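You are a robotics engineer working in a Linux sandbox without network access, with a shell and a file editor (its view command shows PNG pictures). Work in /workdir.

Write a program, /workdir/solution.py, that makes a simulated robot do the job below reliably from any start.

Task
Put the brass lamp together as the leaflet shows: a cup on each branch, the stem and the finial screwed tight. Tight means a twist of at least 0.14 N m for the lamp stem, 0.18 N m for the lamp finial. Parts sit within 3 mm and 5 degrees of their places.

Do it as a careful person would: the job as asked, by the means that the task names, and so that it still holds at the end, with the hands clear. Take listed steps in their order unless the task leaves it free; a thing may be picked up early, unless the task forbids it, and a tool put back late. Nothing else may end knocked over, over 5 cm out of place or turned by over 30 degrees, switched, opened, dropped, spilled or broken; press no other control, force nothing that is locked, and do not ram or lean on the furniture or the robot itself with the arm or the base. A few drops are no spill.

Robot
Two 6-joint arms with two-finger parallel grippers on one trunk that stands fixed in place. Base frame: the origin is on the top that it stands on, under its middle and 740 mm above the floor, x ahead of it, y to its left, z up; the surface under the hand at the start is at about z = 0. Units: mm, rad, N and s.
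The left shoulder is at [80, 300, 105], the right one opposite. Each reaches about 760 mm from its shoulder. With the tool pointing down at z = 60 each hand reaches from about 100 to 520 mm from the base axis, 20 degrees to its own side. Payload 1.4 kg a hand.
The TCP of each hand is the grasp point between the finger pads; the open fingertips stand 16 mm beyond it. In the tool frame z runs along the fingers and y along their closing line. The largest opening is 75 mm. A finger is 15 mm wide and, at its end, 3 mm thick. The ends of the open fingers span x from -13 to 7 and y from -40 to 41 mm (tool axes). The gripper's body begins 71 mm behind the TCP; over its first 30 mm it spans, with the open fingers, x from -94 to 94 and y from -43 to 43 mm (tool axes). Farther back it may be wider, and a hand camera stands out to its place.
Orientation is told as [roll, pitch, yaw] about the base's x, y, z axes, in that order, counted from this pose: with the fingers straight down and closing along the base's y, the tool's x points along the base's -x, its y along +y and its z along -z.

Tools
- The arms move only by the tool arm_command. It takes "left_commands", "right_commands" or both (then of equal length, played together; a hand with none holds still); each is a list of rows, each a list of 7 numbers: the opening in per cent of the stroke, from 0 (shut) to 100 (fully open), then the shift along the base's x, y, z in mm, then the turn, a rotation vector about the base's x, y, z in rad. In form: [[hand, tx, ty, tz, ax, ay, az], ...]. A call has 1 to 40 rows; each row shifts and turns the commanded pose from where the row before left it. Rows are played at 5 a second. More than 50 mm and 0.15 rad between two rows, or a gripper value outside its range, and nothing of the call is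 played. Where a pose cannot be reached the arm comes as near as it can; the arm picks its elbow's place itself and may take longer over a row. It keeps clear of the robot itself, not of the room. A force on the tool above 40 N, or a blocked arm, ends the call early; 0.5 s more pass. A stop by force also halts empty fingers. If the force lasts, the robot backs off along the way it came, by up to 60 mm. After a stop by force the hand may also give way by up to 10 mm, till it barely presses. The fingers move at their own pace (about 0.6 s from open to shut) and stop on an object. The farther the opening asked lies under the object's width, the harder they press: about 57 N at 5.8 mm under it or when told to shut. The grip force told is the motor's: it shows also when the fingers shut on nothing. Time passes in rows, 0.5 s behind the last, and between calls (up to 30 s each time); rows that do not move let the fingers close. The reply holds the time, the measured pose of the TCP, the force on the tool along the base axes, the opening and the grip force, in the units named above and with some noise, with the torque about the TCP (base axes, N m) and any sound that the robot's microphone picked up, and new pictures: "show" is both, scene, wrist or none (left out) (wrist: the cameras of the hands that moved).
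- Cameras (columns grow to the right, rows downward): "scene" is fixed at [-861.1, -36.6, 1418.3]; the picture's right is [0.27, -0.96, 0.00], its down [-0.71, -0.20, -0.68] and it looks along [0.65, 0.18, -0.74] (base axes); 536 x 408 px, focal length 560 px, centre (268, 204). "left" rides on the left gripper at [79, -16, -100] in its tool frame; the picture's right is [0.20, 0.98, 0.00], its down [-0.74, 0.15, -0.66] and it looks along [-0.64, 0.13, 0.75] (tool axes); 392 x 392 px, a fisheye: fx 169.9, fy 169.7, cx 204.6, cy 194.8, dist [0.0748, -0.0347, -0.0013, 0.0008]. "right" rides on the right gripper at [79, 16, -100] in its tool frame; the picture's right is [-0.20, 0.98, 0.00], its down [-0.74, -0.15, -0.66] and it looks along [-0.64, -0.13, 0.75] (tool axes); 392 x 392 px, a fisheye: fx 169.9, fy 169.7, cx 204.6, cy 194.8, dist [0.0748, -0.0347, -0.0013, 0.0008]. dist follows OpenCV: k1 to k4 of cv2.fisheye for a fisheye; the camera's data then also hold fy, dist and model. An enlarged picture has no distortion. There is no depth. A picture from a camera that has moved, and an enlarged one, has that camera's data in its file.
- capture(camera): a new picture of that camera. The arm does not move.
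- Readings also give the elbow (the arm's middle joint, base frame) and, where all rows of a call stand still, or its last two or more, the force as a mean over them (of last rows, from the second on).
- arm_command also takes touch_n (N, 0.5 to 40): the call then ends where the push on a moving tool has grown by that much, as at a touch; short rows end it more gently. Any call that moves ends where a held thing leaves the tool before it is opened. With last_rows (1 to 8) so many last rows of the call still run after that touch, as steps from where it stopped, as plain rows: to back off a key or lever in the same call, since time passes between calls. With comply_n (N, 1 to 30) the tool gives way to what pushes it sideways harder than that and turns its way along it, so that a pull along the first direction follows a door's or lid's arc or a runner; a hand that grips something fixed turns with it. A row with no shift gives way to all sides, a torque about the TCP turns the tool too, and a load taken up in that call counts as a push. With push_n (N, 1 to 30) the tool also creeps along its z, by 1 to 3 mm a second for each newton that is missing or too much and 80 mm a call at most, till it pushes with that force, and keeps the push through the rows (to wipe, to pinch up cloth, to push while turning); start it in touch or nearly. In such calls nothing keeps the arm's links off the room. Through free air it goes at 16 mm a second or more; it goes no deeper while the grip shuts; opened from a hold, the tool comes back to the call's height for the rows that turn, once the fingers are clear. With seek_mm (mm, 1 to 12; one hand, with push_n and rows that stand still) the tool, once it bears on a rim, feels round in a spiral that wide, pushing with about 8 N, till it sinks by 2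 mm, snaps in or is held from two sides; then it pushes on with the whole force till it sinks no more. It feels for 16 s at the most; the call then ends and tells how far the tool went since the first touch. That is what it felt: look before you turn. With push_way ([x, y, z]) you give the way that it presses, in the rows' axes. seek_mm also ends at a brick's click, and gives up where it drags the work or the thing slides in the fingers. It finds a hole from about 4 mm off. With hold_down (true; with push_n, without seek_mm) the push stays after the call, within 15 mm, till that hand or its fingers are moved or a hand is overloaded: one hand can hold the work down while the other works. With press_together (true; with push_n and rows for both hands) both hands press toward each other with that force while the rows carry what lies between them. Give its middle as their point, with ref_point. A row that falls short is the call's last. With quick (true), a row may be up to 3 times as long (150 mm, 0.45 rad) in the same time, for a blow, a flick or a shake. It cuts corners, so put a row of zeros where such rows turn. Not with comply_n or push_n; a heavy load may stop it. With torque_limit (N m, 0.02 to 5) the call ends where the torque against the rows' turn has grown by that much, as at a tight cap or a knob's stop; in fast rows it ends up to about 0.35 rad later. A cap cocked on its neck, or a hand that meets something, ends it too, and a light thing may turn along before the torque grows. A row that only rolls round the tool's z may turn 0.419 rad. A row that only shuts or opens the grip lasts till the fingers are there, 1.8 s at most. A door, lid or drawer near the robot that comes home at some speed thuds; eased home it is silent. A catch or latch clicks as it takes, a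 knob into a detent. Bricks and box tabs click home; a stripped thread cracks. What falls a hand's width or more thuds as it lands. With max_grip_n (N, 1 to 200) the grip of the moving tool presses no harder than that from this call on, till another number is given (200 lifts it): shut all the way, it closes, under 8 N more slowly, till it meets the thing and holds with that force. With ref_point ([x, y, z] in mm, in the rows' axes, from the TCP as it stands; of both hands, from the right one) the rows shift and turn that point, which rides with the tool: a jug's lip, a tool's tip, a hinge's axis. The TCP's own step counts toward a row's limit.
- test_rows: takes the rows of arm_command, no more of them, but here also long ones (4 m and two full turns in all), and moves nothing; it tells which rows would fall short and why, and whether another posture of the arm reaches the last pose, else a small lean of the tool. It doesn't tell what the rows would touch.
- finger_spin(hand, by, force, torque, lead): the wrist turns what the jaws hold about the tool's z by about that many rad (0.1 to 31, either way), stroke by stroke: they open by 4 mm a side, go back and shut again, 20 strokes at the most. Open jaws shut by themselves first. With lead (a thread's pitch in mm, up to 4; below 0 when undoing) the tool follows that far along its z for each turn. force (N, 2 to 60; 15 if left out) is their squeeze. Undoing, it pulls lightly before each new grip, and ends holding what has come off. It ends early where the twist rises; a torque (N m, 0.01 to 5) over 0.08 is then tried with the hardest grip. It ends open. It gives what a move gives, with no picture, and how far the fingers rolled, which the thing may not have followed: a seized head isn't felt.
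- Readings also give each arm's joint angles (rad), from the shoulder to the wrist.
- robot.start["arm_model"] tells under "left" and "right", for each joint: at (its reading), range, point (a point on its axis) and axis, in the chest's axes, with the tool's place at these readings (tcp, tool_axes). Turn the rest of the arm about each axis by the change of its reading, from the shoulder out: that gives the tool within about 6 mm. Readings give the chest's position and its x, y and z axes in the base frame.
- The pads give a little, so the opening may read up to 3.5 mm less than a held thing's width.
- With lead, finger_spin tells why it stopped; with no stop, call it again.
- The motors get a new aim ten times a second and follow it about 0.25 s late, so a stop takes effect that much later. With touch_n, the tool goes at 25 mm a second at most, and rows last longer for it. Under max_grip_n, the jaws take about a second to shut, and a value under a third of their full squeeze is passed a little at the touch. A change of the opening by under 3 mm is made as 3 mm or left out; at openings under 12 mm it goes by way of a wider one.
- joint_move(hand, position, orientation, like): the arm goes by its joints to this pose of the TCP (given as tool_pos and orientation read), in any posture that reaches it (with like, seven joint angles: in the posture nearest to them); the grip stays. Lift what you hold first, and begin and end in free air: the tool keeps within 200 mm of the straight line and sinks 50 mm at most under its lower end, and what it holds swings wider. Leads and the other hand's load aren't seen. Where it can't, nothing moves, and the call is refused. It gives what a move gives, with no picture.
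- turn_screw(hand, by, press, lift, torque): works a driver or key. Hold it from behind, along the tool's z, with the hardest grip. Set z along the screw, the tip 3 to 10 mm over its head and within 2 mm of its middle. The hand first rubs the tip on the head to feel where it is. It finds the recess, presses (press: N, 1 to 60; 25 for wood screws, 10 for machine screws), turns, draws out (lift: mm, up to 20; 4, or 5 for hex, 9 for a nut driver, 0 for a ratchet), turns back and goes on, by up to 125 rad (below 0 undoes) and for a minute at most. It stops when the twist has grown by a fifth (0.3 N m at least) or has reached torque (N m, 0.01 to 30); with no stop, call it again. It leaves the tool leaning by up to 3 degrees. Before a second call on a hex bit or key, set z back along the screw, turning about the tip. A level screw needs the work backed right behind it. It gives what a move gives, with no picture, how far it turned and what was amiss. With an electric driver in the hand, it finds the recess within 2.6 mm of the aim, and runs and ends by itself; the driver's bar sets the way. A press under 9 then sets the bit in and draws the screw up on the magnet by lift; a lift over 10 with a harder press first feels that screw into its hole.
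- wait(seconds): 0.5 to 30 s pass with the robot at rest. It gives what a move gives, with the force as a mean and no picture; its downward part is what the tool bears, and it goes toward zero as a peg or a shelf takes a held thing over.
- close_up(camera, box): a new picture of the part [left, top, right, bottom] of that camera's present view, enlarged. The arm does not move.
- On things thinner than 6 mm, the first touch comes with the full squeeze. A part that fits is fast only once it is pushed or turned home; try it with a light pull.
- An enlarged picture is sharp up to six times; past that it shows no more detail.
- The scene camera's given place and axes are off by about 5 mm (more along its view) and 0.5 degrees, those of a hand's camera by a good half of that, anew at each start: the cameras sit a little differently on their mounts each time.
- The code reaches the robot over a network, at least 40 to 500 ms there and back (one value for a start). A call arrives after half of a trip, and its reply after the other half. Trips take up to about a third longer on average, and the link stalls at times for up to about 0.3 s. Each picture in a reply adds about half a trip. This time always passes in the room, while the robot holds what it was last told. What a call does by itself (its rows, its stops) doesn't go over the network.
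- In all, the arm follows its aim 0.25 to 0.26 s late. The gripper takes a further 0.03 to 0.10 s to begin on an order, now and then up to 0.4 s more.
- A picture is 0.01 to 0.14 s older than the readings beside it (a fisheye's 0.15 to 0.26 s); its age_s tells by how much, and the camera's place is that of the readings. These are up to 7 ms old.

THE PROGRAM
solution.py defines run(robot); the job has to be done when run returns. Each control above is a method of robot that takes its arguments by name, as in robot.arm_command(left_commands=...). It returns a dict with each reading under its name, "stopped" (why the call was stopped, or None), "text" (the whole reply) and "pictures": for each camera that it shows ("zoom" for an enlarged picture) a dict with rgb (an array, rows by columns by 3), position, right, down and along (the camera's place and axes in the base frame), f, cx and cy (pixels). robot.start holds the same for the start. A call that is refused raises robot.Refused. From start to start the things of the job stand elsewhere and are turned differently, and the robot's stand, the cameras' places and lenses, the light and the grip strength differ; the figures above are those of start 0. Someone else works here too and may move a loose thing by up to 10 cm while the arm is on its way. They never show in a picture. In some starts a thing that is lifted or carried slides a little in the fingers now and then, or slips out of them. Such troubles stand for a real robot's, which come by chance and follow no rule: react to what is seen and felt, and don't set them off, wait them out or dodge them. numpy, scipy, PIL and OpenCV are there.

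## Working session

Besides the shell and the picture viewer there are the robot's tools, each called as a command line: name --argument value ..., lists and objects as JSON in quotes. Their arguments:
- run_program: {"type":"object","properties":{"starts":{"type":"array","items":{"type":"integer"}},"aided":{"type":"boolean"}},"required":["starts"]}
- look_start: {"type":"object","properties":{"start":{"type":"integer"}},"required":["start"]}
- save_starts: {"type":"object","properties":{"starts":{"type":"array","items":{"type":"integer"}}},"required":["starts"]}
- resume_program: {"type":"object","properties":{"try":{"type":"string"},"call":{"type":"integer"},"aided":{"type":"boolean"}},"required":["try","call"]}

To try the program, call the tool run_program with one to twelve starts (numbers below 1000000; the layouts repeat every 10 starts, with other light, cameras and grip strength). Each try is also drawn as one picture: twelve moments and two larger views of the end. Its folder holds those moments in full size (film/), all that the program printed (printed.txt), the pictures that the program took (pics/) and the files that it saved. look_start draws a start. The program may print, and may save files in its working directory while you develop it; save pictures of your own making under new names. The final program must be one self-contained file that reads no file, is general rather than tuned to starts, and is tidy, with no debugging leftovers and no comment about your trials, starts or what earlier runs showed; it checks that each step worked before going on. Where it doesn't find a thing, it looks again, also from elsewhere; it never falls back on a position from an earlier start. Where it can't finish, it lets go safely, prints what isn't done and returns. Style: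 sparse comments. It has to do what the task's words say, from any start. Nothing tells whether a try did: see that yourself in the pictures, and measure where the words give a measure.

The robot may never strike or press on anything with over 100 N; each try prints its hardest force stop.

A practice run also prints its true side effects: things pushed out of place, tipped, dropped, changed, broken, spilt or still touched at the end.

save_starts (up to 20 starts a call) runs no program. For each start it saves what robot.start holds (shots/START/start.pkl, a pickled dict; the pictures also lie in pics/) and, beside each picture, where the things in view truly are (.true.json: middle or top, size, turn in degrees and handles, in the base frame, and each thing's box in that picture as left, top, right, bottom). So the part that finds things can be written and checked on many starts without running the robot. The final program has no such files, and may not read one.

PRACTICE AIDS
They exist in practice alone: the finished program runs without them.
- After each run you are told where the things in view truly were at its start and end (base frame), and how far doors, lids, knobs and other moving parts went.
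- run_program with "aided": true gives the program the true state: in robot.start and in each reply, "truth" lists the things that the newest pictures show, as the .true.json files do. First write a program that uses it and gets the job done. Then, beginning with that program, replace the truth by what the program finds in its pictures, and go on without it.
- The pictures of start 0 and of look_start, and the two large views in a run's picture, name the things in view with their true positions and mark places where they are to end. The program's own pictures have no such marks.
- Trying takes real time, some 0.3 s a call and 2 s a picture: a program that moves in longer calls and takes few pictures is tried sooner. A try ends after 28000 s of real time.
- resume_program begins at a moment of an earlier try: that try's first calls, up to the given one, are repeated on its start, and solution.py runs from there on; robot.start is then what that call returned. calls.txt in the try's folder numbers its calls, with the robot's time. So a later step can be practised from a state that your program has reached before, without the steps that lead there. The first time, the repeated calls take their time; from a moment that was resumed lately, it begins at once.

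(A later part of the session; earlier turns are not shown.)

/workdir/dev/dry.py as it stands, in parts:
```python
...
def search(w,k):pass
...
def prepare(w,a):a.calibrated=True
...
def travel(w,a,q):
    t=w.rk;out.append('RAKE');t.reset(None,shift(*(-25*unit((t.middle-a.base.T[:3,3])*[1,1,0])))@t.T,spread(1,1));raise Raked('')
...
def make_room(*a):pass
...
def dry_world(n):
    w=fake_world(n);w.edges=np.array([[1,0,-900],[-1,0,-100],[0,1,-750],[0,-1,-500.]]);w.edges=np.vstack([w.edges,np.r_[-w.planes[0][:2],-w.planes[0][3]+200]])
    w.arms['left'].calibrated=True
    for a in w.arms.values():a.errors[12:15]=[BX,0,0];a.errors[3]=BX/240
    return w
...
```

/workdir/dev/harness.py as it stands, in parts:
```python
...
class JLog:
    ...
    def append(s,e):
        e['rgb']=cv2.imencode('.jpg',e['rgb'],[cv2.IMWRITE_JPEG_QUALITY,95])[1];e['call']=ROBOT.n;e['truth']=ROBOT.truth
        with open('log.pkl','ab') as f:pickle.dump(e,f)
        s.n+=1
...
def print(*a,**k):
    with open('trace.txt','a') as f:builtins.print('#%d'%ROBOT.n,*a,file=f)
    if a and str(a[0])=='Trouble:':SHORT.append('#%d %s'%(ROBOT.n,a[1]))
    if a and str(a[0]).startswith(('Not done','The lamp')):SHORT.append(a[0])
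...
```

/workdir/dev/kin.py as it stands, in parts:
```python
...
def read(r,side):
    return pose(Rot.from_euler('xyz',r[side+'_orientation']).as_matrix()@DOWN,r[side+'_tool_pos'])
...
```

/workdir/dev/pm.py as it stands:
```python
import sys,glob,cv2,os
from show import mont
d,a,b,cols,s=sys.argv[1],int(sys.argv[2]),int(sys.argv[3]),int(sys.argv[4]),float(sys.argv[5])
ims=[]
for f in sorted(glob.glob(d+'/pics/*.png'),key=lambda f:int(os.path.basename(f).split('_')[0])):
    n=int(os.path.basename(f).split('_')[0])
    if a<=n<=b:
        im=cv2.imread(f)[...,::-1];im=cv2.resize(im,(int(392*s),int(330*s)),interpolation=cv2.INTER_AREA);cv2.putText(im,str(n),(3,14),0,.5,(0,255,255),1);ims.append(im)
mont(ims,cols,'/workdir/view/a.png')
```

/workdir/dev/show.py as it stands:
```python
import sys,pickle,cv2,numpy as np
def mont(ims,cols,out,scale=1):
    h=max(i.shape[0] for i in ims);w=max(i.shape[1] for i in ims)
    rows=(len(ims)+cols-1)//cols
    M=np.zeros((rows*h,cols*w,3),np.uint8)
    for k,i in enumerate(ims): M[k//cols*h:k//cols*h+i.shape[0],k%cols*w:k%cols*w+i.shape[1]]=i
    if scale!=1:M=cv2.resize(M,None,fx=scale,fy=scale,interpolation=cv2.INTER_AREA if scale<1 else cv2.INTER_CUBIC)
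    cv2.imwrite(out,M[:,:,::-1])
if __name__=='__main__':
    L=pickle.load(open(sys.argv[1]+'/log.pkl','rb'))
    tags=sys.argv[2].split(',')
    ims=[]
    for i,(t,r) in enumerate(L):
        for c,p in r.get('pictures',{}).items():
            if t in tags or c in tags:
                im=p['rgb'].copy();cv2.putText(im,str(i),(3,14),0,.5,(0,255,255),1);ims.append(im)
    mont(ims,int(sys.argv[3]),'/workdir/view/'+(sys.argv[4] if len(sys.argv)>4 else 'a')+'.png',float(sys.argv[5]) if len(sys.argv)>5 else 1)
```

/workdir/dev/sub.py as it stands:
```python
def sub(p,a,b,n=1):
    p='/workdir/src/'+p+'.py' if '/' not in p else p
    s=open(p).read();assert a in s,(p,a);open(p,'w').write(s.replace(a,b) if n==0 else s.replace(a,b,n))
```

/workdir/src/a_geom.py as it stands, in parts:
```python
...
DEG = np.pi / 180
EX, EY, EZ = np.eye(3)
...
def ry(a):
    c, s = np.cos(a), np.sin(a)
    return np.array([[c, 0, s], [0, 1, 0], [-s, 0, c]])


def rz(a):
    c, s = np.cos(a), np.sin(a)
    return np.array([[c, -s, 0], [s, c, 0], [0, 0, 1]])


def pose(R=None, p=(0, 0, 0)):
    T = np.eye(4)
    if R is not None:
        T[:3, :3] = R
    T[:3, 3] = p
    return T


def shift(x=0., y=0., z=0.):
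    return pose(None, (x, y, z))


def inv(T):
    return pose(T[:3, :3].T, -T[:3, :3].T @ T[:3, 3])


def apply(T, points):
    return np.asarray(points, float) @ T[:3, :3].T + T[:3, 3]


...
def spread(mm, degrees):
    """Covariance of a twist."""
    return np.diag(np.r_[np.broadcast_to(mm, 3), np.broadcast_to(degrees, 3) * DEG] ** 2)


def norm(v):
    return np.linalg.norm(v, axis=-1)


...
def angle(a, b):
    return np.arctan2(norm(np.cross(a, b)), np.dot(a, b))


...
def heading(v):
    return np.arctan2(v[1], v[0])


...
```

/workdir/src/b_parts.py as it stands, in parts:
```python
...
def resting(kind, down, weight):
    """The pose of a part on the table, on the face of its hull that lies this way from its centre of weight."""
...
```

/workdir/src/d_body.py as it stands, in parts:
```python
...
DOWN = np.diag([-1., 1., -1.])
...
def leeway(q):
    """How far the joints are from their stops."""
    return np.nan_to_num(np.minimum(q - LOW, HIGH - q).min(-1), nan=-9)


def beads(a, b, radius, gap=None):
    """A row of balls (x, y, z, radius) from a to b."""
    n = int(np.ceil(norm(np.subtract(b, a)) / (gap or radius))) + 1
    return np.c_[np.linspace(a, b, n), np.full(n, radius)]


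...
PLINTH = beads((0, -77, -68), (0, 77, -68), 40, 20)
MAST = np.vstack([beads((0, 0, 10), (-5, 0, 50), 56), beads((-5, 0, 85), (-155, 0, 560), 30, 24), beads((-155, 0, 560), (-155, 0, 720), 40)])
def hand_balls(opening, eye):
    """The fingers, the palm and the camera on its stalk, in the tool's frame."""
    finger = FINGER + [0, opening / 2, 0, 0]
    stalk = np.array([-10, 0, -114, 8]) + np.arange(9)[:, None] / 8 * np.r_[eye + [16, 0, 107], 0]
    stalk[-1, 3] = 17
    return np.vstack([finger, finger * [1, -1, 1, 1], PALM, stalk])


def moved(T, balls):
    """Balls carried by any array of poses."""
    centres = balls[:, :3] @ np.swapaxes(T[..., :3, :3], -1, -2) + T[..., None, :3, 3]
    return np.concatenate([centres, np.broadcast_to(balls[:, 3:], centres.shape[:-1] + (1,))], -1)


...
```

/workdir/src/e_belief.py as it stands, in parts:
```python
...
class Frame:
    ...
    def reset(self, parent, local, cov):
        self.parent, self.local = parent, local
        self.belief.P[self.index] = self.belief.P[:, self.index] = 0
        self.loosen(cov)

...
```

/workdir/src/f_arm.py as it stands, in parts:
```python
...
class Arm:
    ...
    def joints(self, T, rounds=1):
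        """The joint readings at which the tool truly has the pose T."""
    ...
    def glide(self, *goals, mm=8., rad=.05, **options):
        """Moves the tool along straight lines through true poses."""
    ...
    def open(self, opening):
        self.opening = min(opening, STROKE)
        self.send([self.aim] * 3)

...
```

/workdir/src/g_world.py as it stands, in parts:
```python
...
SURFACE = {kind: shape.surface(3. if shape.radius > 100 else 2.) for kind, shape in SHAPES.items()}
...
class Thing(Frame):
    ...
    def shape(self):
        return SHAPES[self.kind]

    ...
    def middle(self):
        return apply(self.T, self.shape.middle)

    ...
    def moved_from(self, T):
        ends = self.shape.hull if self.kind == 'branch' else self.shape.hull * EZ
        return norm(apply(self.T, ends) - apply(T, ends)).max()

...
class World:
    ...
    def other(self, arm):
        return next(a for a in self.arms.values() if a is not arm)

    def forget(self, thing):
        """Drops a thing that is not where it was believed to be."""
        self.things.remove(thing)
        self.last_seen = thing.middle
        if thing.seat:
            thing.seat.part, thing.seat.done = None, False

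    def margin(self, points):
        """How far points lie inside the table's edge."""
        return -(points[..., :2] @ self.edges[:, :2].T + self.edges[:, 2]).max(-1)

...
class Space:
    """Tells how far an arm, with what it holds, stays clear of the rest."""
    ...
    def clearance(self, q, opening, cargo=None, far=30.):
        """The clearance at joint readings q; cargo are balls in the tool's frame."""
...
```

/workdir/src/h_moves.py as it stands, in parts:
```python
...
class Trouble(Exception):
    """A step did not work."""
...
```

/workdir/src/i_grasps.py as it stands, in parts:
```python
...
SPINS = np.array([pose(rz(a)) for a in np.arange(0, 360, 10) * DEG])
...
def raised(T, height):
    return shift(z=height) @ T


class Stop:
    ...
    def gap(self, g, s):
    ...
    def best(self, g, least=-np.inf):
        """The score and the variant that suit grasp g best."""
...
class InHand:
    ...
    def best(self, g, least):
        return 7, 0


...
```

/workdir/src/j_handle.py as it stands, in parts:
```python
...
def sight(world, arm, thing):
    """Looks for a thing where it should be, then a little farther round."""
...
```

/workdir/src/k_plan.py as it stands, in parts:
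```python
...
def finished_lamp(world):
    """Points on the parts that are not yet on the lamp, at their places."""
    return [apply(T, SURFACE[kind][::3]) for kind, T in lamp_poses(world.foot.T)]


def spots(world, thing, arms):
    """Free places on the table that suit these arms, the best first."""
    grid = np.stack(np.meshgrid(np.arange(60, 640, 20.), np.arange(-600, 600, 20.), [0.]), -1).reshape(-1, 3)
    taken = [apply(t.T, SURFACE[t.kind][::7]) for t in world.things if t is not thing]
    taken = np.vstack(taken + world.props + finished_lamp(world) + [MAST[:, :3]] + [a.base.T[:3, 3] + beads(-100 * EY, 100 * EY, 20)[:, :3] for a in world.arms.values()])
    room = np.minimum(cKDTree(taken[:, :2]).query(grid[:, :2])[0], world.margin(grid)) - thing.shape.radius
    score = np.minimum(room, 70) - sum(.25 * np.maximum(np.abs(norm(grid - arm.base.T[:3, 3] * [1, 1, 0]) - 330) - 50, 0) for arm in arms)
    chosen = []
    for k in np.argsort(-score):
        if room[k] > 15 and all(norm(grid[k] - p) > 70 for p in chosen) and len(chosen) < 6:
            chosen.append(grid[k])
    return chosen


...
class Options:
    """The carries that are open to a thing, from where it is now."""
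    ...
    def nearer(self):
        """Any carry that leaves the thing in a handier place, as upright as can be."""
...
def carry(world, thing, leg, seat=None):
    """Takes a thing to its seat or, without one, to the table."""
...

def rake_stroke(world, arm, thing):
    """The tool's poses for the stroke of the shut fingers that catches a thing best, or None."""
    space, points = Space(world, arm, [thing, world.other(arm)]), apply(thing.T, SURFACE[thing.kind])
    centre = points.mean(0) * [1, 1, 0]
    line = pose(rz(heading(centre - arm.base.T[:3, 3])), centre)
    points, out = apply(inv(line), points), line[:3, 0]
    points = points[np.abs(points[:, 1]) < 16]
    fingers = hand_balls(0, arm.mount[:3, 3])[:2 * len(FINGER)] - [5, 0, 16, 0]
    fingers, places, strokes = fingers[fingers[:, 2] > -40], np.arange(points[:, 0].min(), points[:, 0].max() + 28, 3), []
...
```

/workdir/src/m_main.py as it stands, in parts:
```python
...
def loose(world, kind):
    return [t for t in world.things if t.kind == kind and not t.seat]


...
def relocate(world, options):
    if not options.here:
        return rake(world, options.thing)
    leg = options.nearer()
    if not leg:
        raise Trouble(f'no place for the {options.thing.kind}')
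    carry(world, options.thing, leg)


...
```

View /workdir/view/a.png

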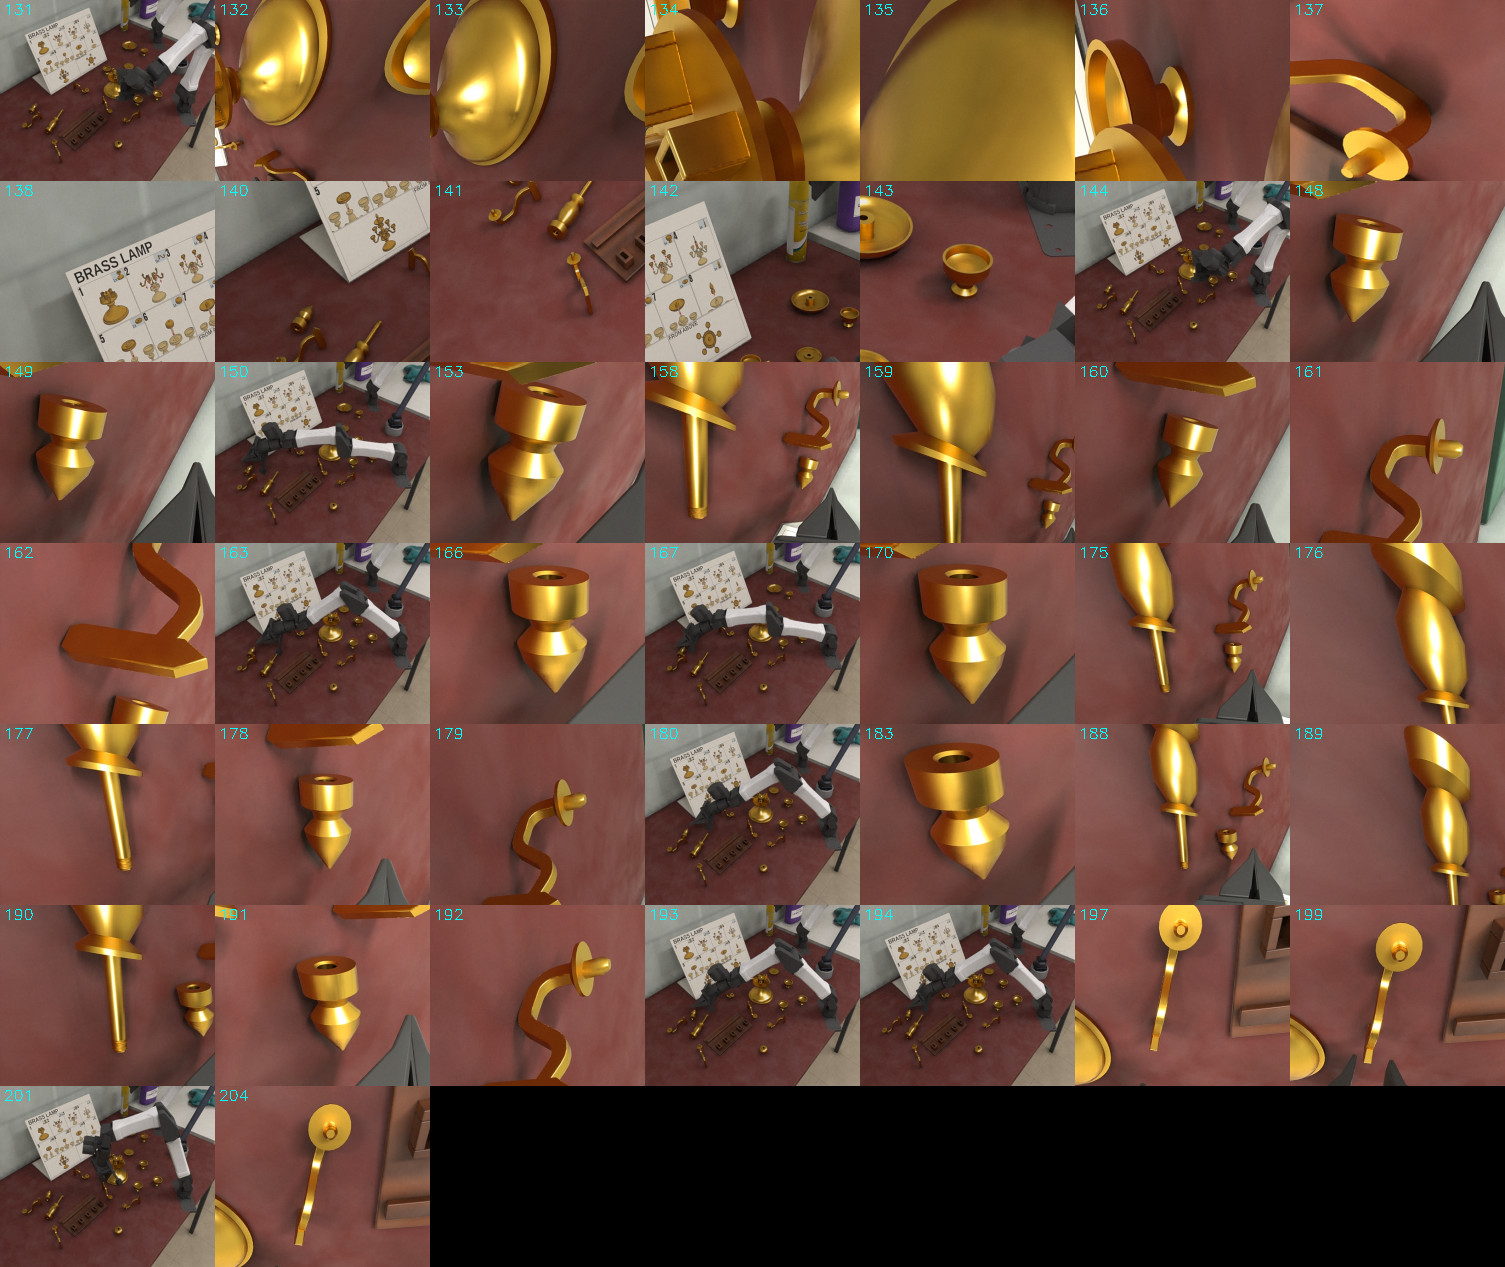

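```bash
cd /workdir/dev; export OMP_NUM_THREADS=1; cp -r ../src src_bak6; (python dry.py 0 1 2 3 4 > /tmp/d1.txt &  python dry.py 5 6 7 8 9 > /tmp/d2.txt; wait); cat /tmp/d1.txt /tmp/d2.txt | sed 's/ cup:[0-9]*//g'
```

```text
0 [] 32s cup(133,213>280,580,0,z0):27 |7s bra:30 bra:28 bra:28 bra:25 bra:20 ste:25 l arc130 w29 dis:21 spa:22 bow:23 fin(668,524>200,580,0,z0)[23]:15 fin[23]:25 l arc90 w26
1 [] 48s |4s bra:29 bra:28 bra:27 bra[22]:21 bra:19 ste(431,76>150,560,91,z0):25 ste:25 l arc130 w29 dis(146,224>280,580,0,z0):17 dis:22 spa(351,328>240,580,0,z0):15 spa:22 bow:23 fin(674,535>305,565,92,z0)[58]:12 fin:25 l arc100 w26
Trouble: 
Trouble: 
Trouble: 
2 [] 38s catch3 tilt69 RAKE catch8 tilt60 RAKE catch11 tilt51 RAKE fin(731,269>251,580,92,z0)[58]:5 |12s bra:30 bra:28 bra[22]:23 bra[22]:21 bra(796,356>120,536,7,z0):5 bra:28 ste(690,349>60,580,0,z0):16 ste:25 l arc130 w29 dis:21 spa:22 bow:23 fin:25 l arc110 w26
3 [] 20s |2s bra[22]:16 bra:29 bra:23 bra[22]:18 bra(772,394>377,518,7,z0)[22]:7 bra:24 ste[27]:19 l arc130 w29 dis:21 spa:22 bow:23 fin:20 l arc110 w26
4 [] 33s |4s bra:27 bra:27 bra:24 bra[22]:22 bra[22]:17 cup(490,37>300,580,0,z0):15 ste:19 l arc130 w29 dis:18 spa:22 bow:23 fin(663,269>274,565,92,z0):20 fin:25 l arc110 w26
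Trouble: 
Trouble: 
Trouble: 
5 [] 31s catch2 tilt63 RAKE catch4 tilt60 RAKE catch8 tilt57 RAKE |8s bra:28 bra:28 bra[22]:22 bra[22]:21 bra[22]:19 ste[27]:21 l arc119 w29 dis:22 spa:21 bow:23 fin(725,349>345,574,92,z0):10 fin:21 l arc100 w26
6 [] 26s |1s bra:29 bra:28 bra:27 bra:26 bra[22]:22 Rcup:28 ste:25 l arc130 w29 dis:20 spa:22 Rbow:23 fin:22 l arc110 w26
7 [] 39s |4s bra:30 bra:28 bra:23 bra:23 bra:18 ste(586,306>374,419,91,z0):25 ste:24 l arc119 w29 dis:22 spa(479,132>340,520,0,z0):22 spa:22 bow:23 fin:20 l arc100 w26
8 [] 29s |2s bra:28 bra:28 bra:25 bra[22]:21 bra[22]:20 ste(386,38>90,580,91,z0):22 ste:25 l arc119 w29 dis:21 spa(281,307>240,580,0,z0):18 spa:22 bow:23 fin:23 l arc90 w26
9 [] 41s |3s bra:26 bra:26 bra:24 bra:23 bra[22]:22 ste(214,208>414,439,91,z0):16 ste:25 l arc130 w29 dis:20 spa:22 bow:23 fin(624,208>274,565,92,z0):21 fin:25 l arc110 w26
```

```bash
cd /workdir/runs; for d in 028_* 031_* 036_*; do grep -A60 "^#[0-9]* carry .* stem" $d/trace.txt | grep -E "carry .* stem|in hand|Trouble|sees stem" | awk -v d=$d '/carry/{n=0; print d, $0} /in hand/{print "    ",$0; n=1; next} n>=1&&n<3&&/sees stem/{print "        ",$0; n++} /Trouble/{print "    ",$0}' | cut -c1-150; done | grep -A4 "27.8" | head -60
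```

```text
028_start45 #503 carry left stem [421. 486.  11.] to [387. 185. 109.] True 20.1 27.8
     #516 in hand [ 0.3   0.73 -2.15  0.46  0.38 -0.  ] 27.1 [-3.  -1.3 -4.8]
         #519  [251] left sees stem q0.76 n243 s0.9  [1.  0.2 0.1] [ 0.2 -0.4 -0. ]
         #524  [254] scene sees stem q0.65 n263 s3.5  [-2.1 -2.6 -1.6] [-0.1  0.4 -0. ]
028_start46 #544 carry left stem [301. 485.  14.] to [330.  49. 109.] True 25.0 29.0
--
     #556 in hand [-0.29  0.37  0.09  0.07  0.24 -0.  ] 27.8 [ 0.7 -0.2 -4.6]
         #559  [262] left sees stem q0.75 n225 s0.5  [0.7 0.1 0. ] [ 0.1 -0.6 -0. ]
         #564  [265] scene sees stem q0.76 n85 s2.2  [-0.   0.9 -0.9] [-0.1  0.4  0.1]
036_start60 #613 carry left stem [327. -51.  15.] to [309. 132. 109.] True 24.8 29.0
     #626 in hand [-0.04  0.84  0.49  0.08  0.33 -0.  ] 28.3 [ 0.3 -0.5 -4.4]
--
     #536 in hand [-0.69  0.17  1.26 -0.01  0.52 -0.  ] 27.8 [-0.7  1.2 -3.9]
         #539  [264] left sees stem q0.74 n222 s0.8  [0.8 0.  0.2] [ 0.  -0.5 -0. ]
         #544  [267] scene sees stem q0.71 n270 s4.4  [-2.4  1.  -0.5] [-0.1  0.4  0. ]
036_start63 #605 carry left stem [337. 134.  14.] to [438. 207. 109.] True 19.7 29.0
     #616 in hand [-0.18  0.06  0.21  0.07 -0.05 -0.  ] 27.8 [-0.5 -0.8 -3.6]
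         #619  [281] left sees stem q0.75 n219 s0.8  [1.  0.1 0.2] [ 0.1 -0.6  0. ]
         #624  [284] scene sees stem q0.00 n0 s0.0 BAD [0. 0. 0.] [0. 0. 0.]
036_start65 #671 carry left stem [420. 499.  12.] to [385. 197. 109.] True 20.2 27.8
     #684 in hand [ 0.27 -1.15 -0.27 -1.05 -0.59  0.  ] 27.1 [-0.4  0.6 -4.1]
         #687  [317] left sees stem q0.80 n246 s1.0  [ 1.3 -0.1 -0.3] [ 0. -1. -0.]
         #692  [320] scene sees stem q0.71 n257 s3.3  [-1.1  0.5  0.7] [-0.1 -0.3  0. ]
036_start66 #536 carry left stem [305. 490.  14.] to [332.  52. 109.] True 24.6 29.0
```

```bash
cd /workdir/dev; export OMP_NUM_THREADS=1; cat sub.py; PYTHONPATH=. python - <<'EOF'
from sub import sub
sub('b_parts', '''# how each part may lie about; the first way is upright
RESTS = {kind: [resting(kind, down, np.array(weight)) for down in downs] for kind, weight, downs in (
    ('foot', (0, 0, 30), [-EZ]), ('branch', (36, 0, 25), [-EZ, EY, -EY]), ('cup', (0, 0, 17), [-EZ, EZ, EX]),
    ('dish', (0, 0, 4), [-EZ, EZ]), ('spacer', (0, 0, 11), [-EZ, EX]), ('bowl', (0, 0, 8), [-EZ, EZ]),
    ('stem', (0, 0, 40), [-EZ, EX]), ('finial', (0, 0, 20), [-EZ, EX]),
    ('rack', (0, 0, 4), [-EZ]), ('can', (0, 0, 99), [-EZ]))}
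MASS = dict(branch=.05, cup=.12, dish=.12, spacer=.12, bowl=.28, stem=.37, finial=.13)
''', '''MASS = dict(branch=.05, cup=.12, dish=.12, spacer=.12, bowl=.28, stem=.37, finial=.13)
CENTRES = dict(foot=30 * EZ, branch=36 * EX + 25 * EZ, cup=17 * EZ, dish=4 * EZ, spacer=11 * EZ, bowl=8 * EZ,
               stem=40 * EZ, finial=20 * EZ, rack=4 * EZ, can=99 * EZ)
# how each part may lie about; the first way is upright
RESTS = {kind: [resting(kind, down) for down in (-EZ, *others)] for kind, others in dict(
    foot=[], branch=[EY, -EY], cup=[EZ, EX], dish=[EZ], spacer=[EX], bowl=[EZ], stem=[EX], finial=[EX], rack=[], can=[]).items()}
''')
sub('b_parts','''def resting(kind, down, weight):''','''def resting(kind, down):''')
sub('b_parts','''-(faces[:, :3] @ weight + faces[:, 3])''','''-(faces[:, :3] @ CENTRES[kind] + faces[:, 3])''')
sub('i_grasps','''        for F in space.failed:
''','''        lever = np.cross(apply(self.T, CENTRES[kind]) - tools[..., :3, :] @ [0, 0, 9, 1], EZ)
        self.hope -= 150 * np.maximum(.01 * MASS[kind] * np.abs((lever * tools[..., :3, 1]).sum(-1)) - .05, 0)
        for F in space.failed:
''')
EOF
(python dry.py 3 1 2 > /tmp/d1.txt &  python dry.py 5 7 9 > /tmp/d2.txt; wait); cat /tmp/d1.txt /tmp/d2.txt | sed 's/ cup:[0-9]*//g'
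```

```text
def sub(p,a,b,n=1):
    p='/workdir/src/'+p+'.py' if '/' not in p else p
    s=open(p).read();assert a in s,(p,a);open(p,'w').write(s.replace(a,b) if n==0 else s.replace(a,b,n))
3 [] 18s |2s bra[22]:16 bra:29 bra:23 bra[22]:18 bra(772,394>377,518,7,z0)[22]:7 bra:24 ste:18 l arc130 w29 dis:21 spa:22 bow:23 fin:20 l arc110 w26
1 [] 36s |4s bra:29 bra:28 bra:27 bra[22]:21 bra:19 ste(431,76>150,560,91,z0):25 ste:25 l arc130 w29 dis(146,224>280,580,0,z0):17 dis:22 spa(351,328>240,580,0,z0):15 spa:22 bow:23 fin(674,535>305,565,92,z0)[58]:12 fin:25 l arc100 w26
Trouble: 
Trouble: 
Trouble: 
2 [] 22s catch3 tilt69 RAKE catch8 tilt60 RAKE catch11 tilt51 RAKE fin(731,269>251,580,92,z0)[58]:5 |8s bra:30 bra:28 bra[22]:23 bra[22]:21 bra(796,356>120,536,7,z0):5 bra:28 ste(690,349>60,580,0,z0):16 ste:25 l arc130 w29 dis:21 spa:22 bow:23 fin:25 l arc110 w26
Trouble: 
Trouble: 
Trouble: 
5 [] 31s catch2 tilt63 RAKE catch4 tilt60 RAKE catch8 tilt57 RAKE |9s bra:28 bra:28 bra[22]:22 bra[22]:21 bra[22]:19 ste:17 l arc119 w29 dis:22 spa:21 bow:23 fin(725,349>345,574,92,z0):10 fin:21 l arc100 w26
7 [] 27s |4s bra:30 bra:28 bra:23 bra:23 bra:18 ste(586,306>374,419,91,z0):25 ste:24 l arc119 w29 dis:22 spa(479,132>340,520,0,z0):22 spa:22 bow:23 fin:20 l arc100 w26
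9 [] 22s |2s bra:26 bra:26 bra:24 bra:23 bra[22]:22 ste(214,208>414,439,91,z0):16 ste:25 l arc130 w29 dis:20 spa:22 bow:23 fin(624,208>274,565,92,z0):21 fin:25 l arc110 w26
```

```bash
cd /workdir/dev; export OMP_NUM_THREADS=1; PYTHONPATH=. python - <<'EOF'
from sub import sub
sub('k_plan','''def spots(world, thing, arms):
    """Free places on the table that suit these arms, the best first."""
    grid = np.stack(np.meshgrid(np.arange(60, 640, 20.), np.arange(-600, 600, 20.), [0.]), -1).reshape(-1, 3)
    taken = [apply(t.T, SURFACE[t.kind][::7]) for t in world.things if t is not thing]
    taken = np.vstack(taken + world.props + finished_lamp(world) + [MAST[:, :3]] + [a.base.T[:3, 3] + beads(-100 * EY, 100 * EY, 20)[:, :3] for a in world.arms.values()])
    room = np.minimum(cKDTree(taken[:, :2]).query(grid[:, :2])[0], world.margin(grid)) - thing.shape.radius
    score = np.minimum(room, 70) - sum(.25 * np.maximum(np.abs(norm(grid - arm.base.T[:3, 3] * [1, 1, 0]) - 330) - 50, 0) for arm in arms)
''','''def room_at(world, thing, places):
    """How much free table a thing would have round it at these places."""
    taken = [apply(t.T, SURFACE[t.kind][::7]) for t in world.things if t is not thing] + world.props + finished_lamp(world)
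    taken += [MAST[:, :3]] + [apply(arm.told_base, PLINTH[:, :3]) + d * EX for arm in world.arms.values() for d in (-40, 0, 40)]
    return np.minimum(cKDTree(np.vstack(taken)[:, :2]).query(places[:, :2])[0], world.margin(places)) - thing.shape.radius


def remoteness(arm, places):
    """How far places lie outside the ring in which an arm works best."""
    return np.maximum(np.abs(norm(places[:, :2] - arm.base.T[:2, 3]) - 330) - 50, 0)


def spots(world, thing, arms):
    """Free places on the table that suit these arms, the best first."""
    grid = np.stack(np.meshgrid(np.arange(60, 640, 20.), np.arange(-600, 600, 20.), [0.]), -1).reshape(-1, 3)
    room = room_at(world, thing, grid)
    score = np.minimum(room, 70) - .25 * sum(remoteness(arm, grid) for arm in arms)
''')
s=open('../src/k_plan.py').read()
a=s.index('def rake_stroke')
s=s[:a]+'''def rake_stroke(world, arm, thing, pull):
    """The tool's poses for the stroke of the shut fingers that best takes a thing along this way, or None."""
    space, points = Space(world, arm, [thing, world.other(arm)]), apply(thing.T, SURFACE[thing.kind])
    centre = points.mean(0) * [1, 1, 0]
    line = pose(rz(heading(-pull)), centre)
    points = apply(inv(line), points)
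    points = points[np.abs(points[:, 1]) < 16]
    hand = hand_balls(0, arm.mount[:3, 3]) - [5, 0, 16, 0]
    fingers, places, strokes = hand[hand[:, 2] > -40], np.arange(points[:, 0].min(), points[:, 0].max() + 28, 3), []
    ahead = heading(centre - arm.base.T[:3, 3]) - heading(-pull)
    leans = [(0, tilt) for tilt in range(36, 84, 3)] + [(yaw, tilt) for yaw in (-70, -35, 0, 35, 70) for tilt in (-25, 0, 25, 45, 60)]
    for R in [rz(ahead + yaw * DEG) @ ry(-tilt * DEG) @ rz(roll * DEG) @ DOWN for yaw, tilt in leans for roll in range(-105, 106, 15)]:
        tools = line @ np.array([pose(R, x * EX + 15 * EZ - R @ [5, 0, 16]) for x in places])
        if leeway(arm.joints(tools[::6], 0)).max() < -.3:
            continue
        balls, whole = moved(pose(R), fingers), moved(pose(R), hand)
        k, n = np.nonzero(np.abs(balls[:, 1:2] - points[:, 1]) < balls[:, 3:] + .8)
        room = (balls[k, 3] + .8) ** 2 - (balls[k, 1] - points[n, 1]) ** 2 - (balls[k, 0] - points[n, 0] + places[:, None]) ** 2
        resting_on = np.where(room > 0, np.sqrt(np.abs(room)) + points[n, 2] - balls[k, 2], 0).max(1, initial=0)
        height = np.maximum(resting_on - 3, 4 - (whole[:, 2] - whole[:, 3]).min())
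        catch = np.maximum.accumulate(resting_on) - height
        tools[:, 2, 3] += height - 15
        ok = (catch > 3.5) & (leeway(arm.joints(tools, 0)) > -.1)
        strokes += zip((np.minimum(catch, 14) - .05 * places - 2 * np.maximum(resting_on - height, 0) / 3)[ok], tools[ok])
    strokes.sort(key=lambda stroke: -stroke[0])
    tools = np.array([T for _, T in strokes]).reshape(-1, 4, 4)
    tools = tools[space.gap(moved(tools, hand[::4] + [5, 0, 16, 0]), 6) > 4] if len(tools) else tools
    for T in tools[leeway(arm.joints(tools, 2)) > .02][:200]:
        way = np.array([raised(T, 28)] + [shift(*d * pull) @ T for d in (0, 25, 50, 75)])
        q = arm.joints(way, 2)
        if leeway(q).min() > .02 and space.clearance(q, 0).min() > 4:
            trace('rake', T, next(s for s, S in strokes if (S == T).all()), arm.side, round(heading(pull) / DEG))
            return way


def plan_rake(world, thing):
    """The arm and the stroke that take a thing toward the handiest place."""
    arms = sorted(world.arms.values(), key=lambda a: norm(a.base.T[:3, 3] - thing.middle))
    pulls = SPINS[::3, :3, 0] @ rz(heading(arms[0].base.T[:3, 3] - thing.middle)).T
    ends = thing.middle + 60 * pulls
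    room = np.min([room_at(world, thing, thing.middle + d * pulls) for d in (35, 70)], 0)
    scores = .3 * np.minimum(room, 50) + .7 * np.minimum(room + 10, 0) - remoteness(arms[0], ends)
    for k in np.argsort(-scores - world.rng.random(len(pulls)) * 10 * world.setbacks)[:5]:
        for arm in arms:
            way = rake_stroke(world, arm, thing, pulls[k])
            if way is not None:
                return arm, way
    thing.moves += 1
    raise Trouble(f'the {thing.kind} is out of reach')


def rake(world, thing):
    """Sweeps a thing out of a place where it cannot be pinched."""
    (arm, way), before = plan_rake(world, thing), thing.T
    if prepare(world, arm):
        return
    make_room(world, arm, thing.middle)
    arm.opening = 0
    travel(world, arm, arm.joints(way[0], 2))
    if sight(world, arm, thing):
        if thing.moved_from(before) > 4:
            return
        way = shift(*thing.middle - apply(before, thing.shape.middle)) @ way
        arm.glide(way[1], mm=3, trust=0, rest=2)
        arm.glide(*way[2:], mm=3, trust=0, rest=3)
        arm.glide(raised(way[-1], 45), rest=3)
    world.forget(thing)
    search(world, [thing.kind])
'''
open('../src/k_plan.py','w').write(s)
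sub('m_main','''    if not options.here:
        return rake(world, options.thing)
    leg = options.nearer()
    if not leg:
        raise Trouble(f'no place for the {options.thing.kind}')
    carry(world, options.thing, leg)
''','''    if leg := options.here and options.nearer():
        carry(world, options.thing, leg)
    elif options.holder:
        raise Trouble(f'no place for the {options.thing.kind}')
    else:
        rake(world, options.thing)
''')
EOF
cat > t.py <<'EOF'
exec(open('dry.py').read().split("if __name__=='__main__':\n  for n")[0])
def trace(*a):
    if a[0]=='rake':print('  catch%.0f tilt%.0f'%(a[2],angle(a[1][:3,2],-EZ)/DEG),a[1][:3,3].round(),*a[3:])
for n,kind,p,way in [(2,'finial',None,0),(5,'finial',None,0),(8,'cup',(120,298),0),(8,'cup',(122,298),2),(8,'cup',(122,350),1),(8,'cup',(70,440),0),(8,'spacer',(118,240),1),(8,'cup',(80,60),0),(8,'finial',(116,300),1),(8,'branch',(130,300),1)]:
    w=dry_world(n);t=loose(w,kind)[0]
    if p:t.reset(None,shift(*p)@RESTS[kind][way],spread(1,1))
    t0=time.time();o=Options(w,t);print(n,kind,t.middle.round(),[a.side for a in o.here],'%.1f'%(time.time()-t0),'toward base',round(heading(w.arms['left'].base.T[:3,3]-t.middle)/DEG))
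    try:plan_rake(w,t)
    except Trouble as e:print(e)
    print('  %.1fs'%(time.time()-t0))
EOF
python t.py
```

```text
2 finial [806. 266.  13.] [] 0.2 toward base 177
  catch3 tilt69 [808. 268.  29.] left 177
  0.5s
5 finial [800. 355.  13.] [] 0.1 toward base -176
  catch2 tilt60 [786. 344.  30.] left -176
  0.7s
8 cup [120. 298.  16.] [] 1.4 toward base 178
the cup is out of reach
  23.6s
8 cup [122. 298.  17.] [] 0.7 toward base 178
  catch3 tilt45 [145. 284.  20.] right -32
  6.2s
8 cup [122. 350.  16.] [] 1.7 toward base -141
the cup is out of reach
  22.7s
8 cup [ 70. 440.  16.] ['left'] 0.1 toward base -94
  catch13 tilt25 [ 61. 453.  35.] left 86
  2.8s
8 spacer [118. 240.  18.] [] 4.9 toward base 134
the spacer is out of reach
  22.2s
8 cup [80. 60. 16.] ['left', 'right'] 0.1 toward base 95
  catch13 tilt45 [88. 51. 34.] left -85
  8.6s
8 finial [116. 300.  12.] [] 15.6 toward base 180
the finial is out of reach
  32.6s
8 branch [130. 300.   7.] ['left'] 0.3 toward base 180
the branch is out of reach
  20.0s
```

```bash
cd /workdir/runs/037_start108; cat printed.txt | uniq -c; ls pics | grep 'png' | sort -n | tail -60 | tr '\n' ' '; ls . film
```

```text
      1 Trouble: the branch has moved
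      1 Trouble: stopped in row 5 (left hand): the held thing left the tool; the commanded pose is now the measured one
      1 Trouble: stopped in row 8 (left hand): the held thing left the tool; the commanded pose is now the measured one
     10 Trouble: the cup is out of reach
      1 Not done: 1 x cup not fitted, 1 x stem not fitted, 1 x dish not fitted, 1 x spacer not fitted, 1 x bowl not fitted, 1 x finial not fitted.
415_scene.png 418_zoom.png 420_zoom.png 422_zoom.png 424_zoom.png 428_zoom.png 432_zoom.png 433_zoom.png 434_zoom.png 436_zoom.png 437_zoom.png 439_zoom.png 440_zoom.png 448_zoom.png 449_zoom.png 450_scene.png 453_zoom.png 455_zoom.png 457_zoom.png 459_zoom.png 465_zoom.png 469_zoom.png 470_zoom.png 471_zoom.png 474_zoom.png 475_zoom.png 478_zoom.png 479_zoom.png 488_zoom.png 489_zoom.png 490_scene.png 493_zoom.png 495_zoom.png 497_zoom.png 501_zoom.png 506_scene.png 507_zoom.png 508_zoom.png 509_zoom.png 510_zoom.png 511_zoom.png 512_zoom.png 513_zoom.png 514_zoom.png 515_zoom.png 516_zoom.png 517_zoom.png 520_zoom.png 521_zoom.png 522_zoom.png 523_scene.png 525_scene.png 527_scene.png 529_scene.png 531_scene.png 533_scene.png 535_scene.png 537_scene.png 539_scene.png 541_scene.png .:
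calls.txt
film
film.png
pics
printed.txt
solution.py

film:
00_0s.png
01_40s.png
02_79s.png
03_112s.png
04_165s.png
05_228s.png
06_339s.png
07_417s.png
08_498s.png
09_519s.png
10_542s.png
11_565s.png
```

```bash
cd /workdir/dev; python pm.py ../runs/037_start108 490 523 6 .65
```

```text
(no output)
```

View /workdir/view/a.png

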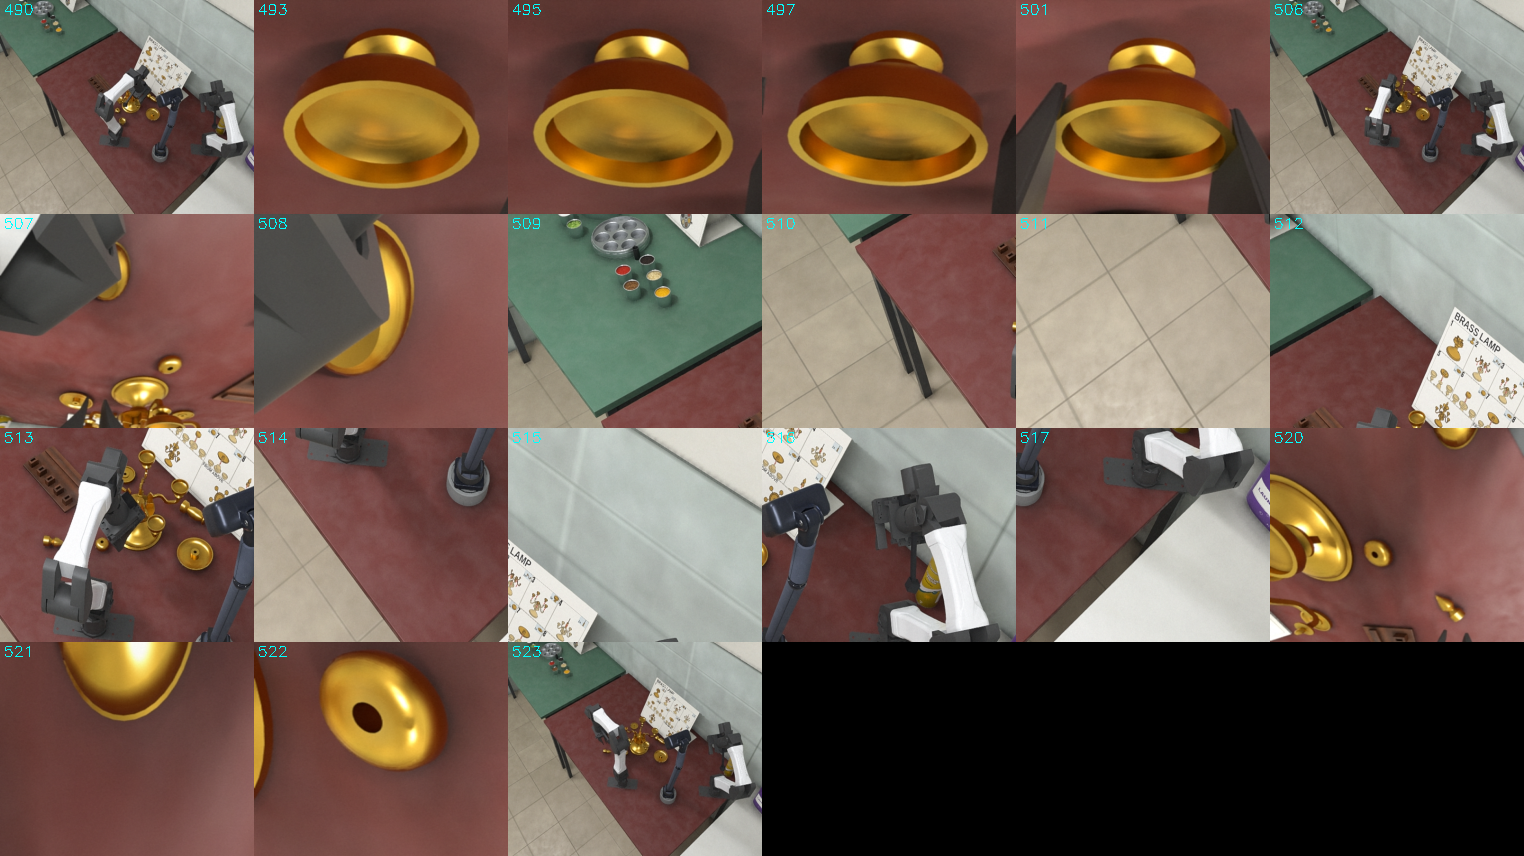

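```bash
cd /workdir/dev; export OMP_NUM_THREADS=1; cat > t.py <<'EOF'
exec(open('dry.py').read().split("if __name__=='__main__':\n  for n")[0])
w=dry_world(8);rng=np.random.default_rng(0)
for side in('left','right'):
    arm=w.arms[side];t=loose(w,'cup')[0];t.reset(None,shift(120,298)@RESTS['cup'][0],spread(1,1))
    space=Space(w,arm,[t,w.other(arm)])
    for p in((133,298,22),(130,325,15),(130,270,15),(140,298,25)):
        ah=heading(np.array(p)-arm.base.T[:3,3]);L=[];TT=[]
        for yaw in range(-90,91,15):
            for tilt in range(-75,80,10):
                for roll in range(-120,121,15):
                    R=rz(ah+yaw*DEG)@ry(-tilt*DEG)@rz(roll*DEG)@DOWN;L.append((yaw,tilt,roll));TT.append(pose(R,p-R@[5,0,16]))
        q=arm.joints(np.array(TT));ok=np.flatnonzero(leeway(q)>.02)
        c=np.concatenate([space.clearance(x,0) for x in np.array_split(q[ok],10)])
        print(side,p,len(ok),[(L[ok[k]],round(c[k])) for k in np.argsort(-c)[:6]],(c>4).sum())
EOF
python t.py
```

```text
left (133, 298, 22) 2584 [((30, -55, -105), 4), ((30, -55, -90), 3), ((15, -55, -60), 2), ((30, -45, -90), 2), ((30, -45, -75), 2), ((30, -45, -105), 1)] 1
left (130, 325, 15) 2632 [((45, -45, -120), 8), ((-15, -35, -60), 7), ((-15, -35, -45), 7), ((0, -35, -75), 7), ((30, -45, -120), 6), ((15, -35, -90), 6)] 18
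left (130, 270, 15) 2633 [((60, -55, -105), 16), ((0, -35, -60), 14), ((-45, -45, 60), 14), ((0, -35, -75), 13), ((-60, -45, 75), 13), ((0, -35, -90), 13)] 59
left (140, 298, 25) 2538 [((30, -35, -105), 23), ((30, -45, -120), 23), ((-45, -35, -30), 22), ((30, -35, -90), 22), ((-75, -55, 75), 22), ((-75, -45, 75), 22)] 105
right (133, 298, 22) 534 [((45, 55, -120), 3), ((45, 45, -120), 3), ((30, 55, -120), 3), ((45, 55, -105), 3), ((30, 55, -105), 3), ((30, 75, -90), 3)] 0
right (130, 325, 15) 458 [((45, 65, -75), 5), ((45, 65, -60), 5), ((45, 65, -45), 5), ((30, 65, -45), 3), ((30, 55, -90), 1), ((45, 75, -60), 0)] 3
right (130, 270, 15) 636 [((30, 65, -90), 8), ((30, 45, -120), 8), ((30, 55, -105), 8), ((45, 55, -90), 7), ((45, 45, -120), 7), ((15, 55, -105), 7)] 50
right (140, 298, 25) 535 [((45, 45, -120), 9), ((30, 55, -105), 9), ((30, 45, -105), 9), ((30, 65, -90), 9), ((15, 55, -105), 9), ((45, 55, -90), 9)] 34
```

```bash
cd /workdir/dev; export OMP_NUM_THREADS=1; PYTHONPATH=. python - <<'EOF'
from sub import sub
sub('k_plan','''for yaw in (-70, -35, 0, 35, 70) for tilt in (-25, 0, 25, 45, 60)]''','''for yaw in (-60, -30, 0, 30, 60) for tilt in (-52, -40, -20, 0, 25, 50)]''')
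sub('k_plan','''    centre = points.mean(0) * [1, 1, 0]
    line = pose(rz(heading(-pull)), centre)''','''    centre, space.shy = points.mean(0) * [1, 1, 0], -8
    line = pose(rz(heading(-pull)), centre)''')
sub('k_plan','''    tools = tools[space.gap(moved(tools, hand[::4] + [5, 0, 16, 0]), 6) > 4] if len(tools) else tools
    for T in tools[leeway(arm.joints(tools, 2)) > .02][:200]:
''','''    tools = tools[leeway(arm.joints(tools, 2)) > .02]
    for T in (T for k in range(0, min(len(tools), 1500), 50) for T in tools[k:k + 50][space.clearance(arm.joints(tools[k:k + 50], 2), 0, far=6) > 4]):
''')
sub('k_plan','''world.setbacks)[:5]:''','''world.setbacks)[:7]:''')
EOF
cat > t.py <<'EOF'
exec(open('dry.py').read().split("if __name__=='__main__':\n  for n")[0])
def trace(*a):
    if a[0]=='rake':print('  catch%.0f tilt%.0f'%(a[2],angle(a[1][:3,2],-EZ)/DEG),a[1][:3,3].round(),*a[3:])
for n,kind,p,way in [(2,'finial',None,0),(5,'finial',None,0),(8,'cup',(120,298),0),(8,'cup',(122,298),2),(8,'cup',(122,350),1),(8,'cup',(70,440),0),(8,'spacer',(118,240),1),(8,'cup',(80,60),0),(8,'finial',(116,300),1),(8,'branch',(130,300),1)]:
    w=dry_world(n);t=loose(w,kind)[0]
    if p:t.reset(None,shift(*p)@RESTS[kind][way],spread(1,1))
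    t0=time.time();o=Options(w,t);print(n,kind,t.middle.round(),[a.side for a in o.here],'%.1f'%(time.time()-t0),'toward base',round(heading(w.arms['left'].base.T[:3,3]-t.middle)/DEG))
    try:plan_rake(w,t)
    except Trouble as e:print(e)
    print('  %.1fs'%(time.time()-t0))
EOF
python t.py
```

```text
2 finial [806. 266.  13.] [] 0.2 toward base 177
  catch3 tilt69 [808. 268.  29.] left 177
  0.6s
5 finial [800. 355.  13.] [] 0.2 toward base -176
  catch2 tilt60 [786. 344.  30.] left -176
  0.8s
8 cup [120. 298.  16.] [] 1.5 toward base 178
the cup is out of reach
  36.8s
8 cup [122. 298.  17.] [] 0.8 toward base 178
the cup is out of reach
  48.6s
8 cup [122. 350.  16.] [] 1.9 toward base -141
the cup is out of reach
  44.0s
8 cup [ 70. 440.  16.] ['left'] 0.2 toward base -94
  catch13 tilt25 [ 69. 449.  35.] left 86
  3.7s
8 spacer [118. 240.  18.] [] 7.2 toward base 134
  catch13 tilt20 [133. 263.  20.] left -106
  25.6s
8 cup [80. 60. 16.] ['left', 'right'] 0.1 toward base 95
  catch12 tilt20 [106.  96.  21.] right -115
  14.7s
8 finial [116. 300.  12.] [] 18.9 toward base 180
the finial is out of reach
  46.4s
8 branch [130. 300.   7.] ['left'] 0.3 toward base 180
  catch15 tilt20 [151. 303.  20.] left 0
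  2.7s
```

```bash
cd /workdir/dev; export OMP_NUM_THREADS=1; cat > t.py <<'EOF'
exec(open('dry.py').read().split("if __name__=='__main__':\n  for n")[0])
import inspect as I
src=open('../src/k_plan.py').read();src=src[src.index('def rake_stroke'):src.index('def plan_rake')]
src=src.replace("    for T in (T for","    print('  strokes',len(strokes),len(tools),strokes[0][0] if strokes else 0, np.sort(space.clearance(arm.joints(tools[:1500:5],2),0))[-3:] if len(tools) else '')\n    for T in (T for")
src=src.replace("        if leeway(q).min() > .02 and","        if rng.random()<.05:print('    ',T[:3,3].round(),leeway(q).round(2),space.clearance(q,0).round())\n        if leeway(q).min() > .02 and")
exec(src);rng=np.random.default_rng(0)
def trace(*a):
    if a[0]=='rake':print('  catch%.0f tilt%.0f'%(a[2],angle(a[1][:3,2],-EZ)/DEG),a[1][:3,3].round(),*a[3:])
w=dry_world(8);t=loose(w,'cup')[0];t.reset(None,shift(120,298)@RESTS['cup'][0],spread(1,1))
print([(x.kind,x.middle[:2].round().tolist()) for x in w.things if x.middle[0]<330])
for a in(0,30,60,90,-30,-60,-90):
    print(a);rake_stroke(w,w.arms['left'],t,rz(a*DEG)@EX)
EOF
python t.py
```

```text
[('cup', [120.0, 298.0]), ('cup', [-34.0, 148.0]), ('cup', [140.0, -12.0]), ('cup', [162.0, 131.0]), ('branch', [180.0, 377.0]), ('cup', [197.0, -104.0]), ('spacer', [281.0, 307.0]), ('bowl', [276.0, 57.0]), ('finial', [274.0, 435.0])]
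0
  strokes 8101 6696 12.742562932925248 [-17.71 -16.84  -5.34]
30
  strokes 8215 6751 12.73635233196648 [-21.26 -19.2  -18.25]
60
  strokes 8605 7284 12.74003200773827 [-13.27 -12.38  -9.85]
90
  strokes 8757 7689 12.742613129992453 [8. 8. 8.]
     [130. 261.  16.] [0.05 0.18 0.22 0.26 0.31] [ -3.   8. -18.  -7. -41.]
     [129. 259.  26.] [0.17 0.29 0.32 0.35 0.39] [  -4.    5.  -63. -143. -194.]
     [130. 256.  26.] [0.06 0.17 0.22 0.26 0.31] [ -2.   5. -16.  -9. -60.]
     [130. 258.  16.] [0.05 0.17 0.21 0.25 0.3 ] [  3.   8. -17. -10. -39.]
     [129. 261.  19.] [0.09 0.22 0.25 0.29 0.34] [  1.   8. -18. -40. -37.]
-30
  strokes 8442 6898 12.736239201974026 [-10.96 -10.05  -8.03]
-60
  strokes 8668 7400 12.736174758473485 [-10.06  -8.73  -6.7 ]
-90
  strokes 8774 7726 12.74238687000755 [1.92 1.92 8.  ]
```

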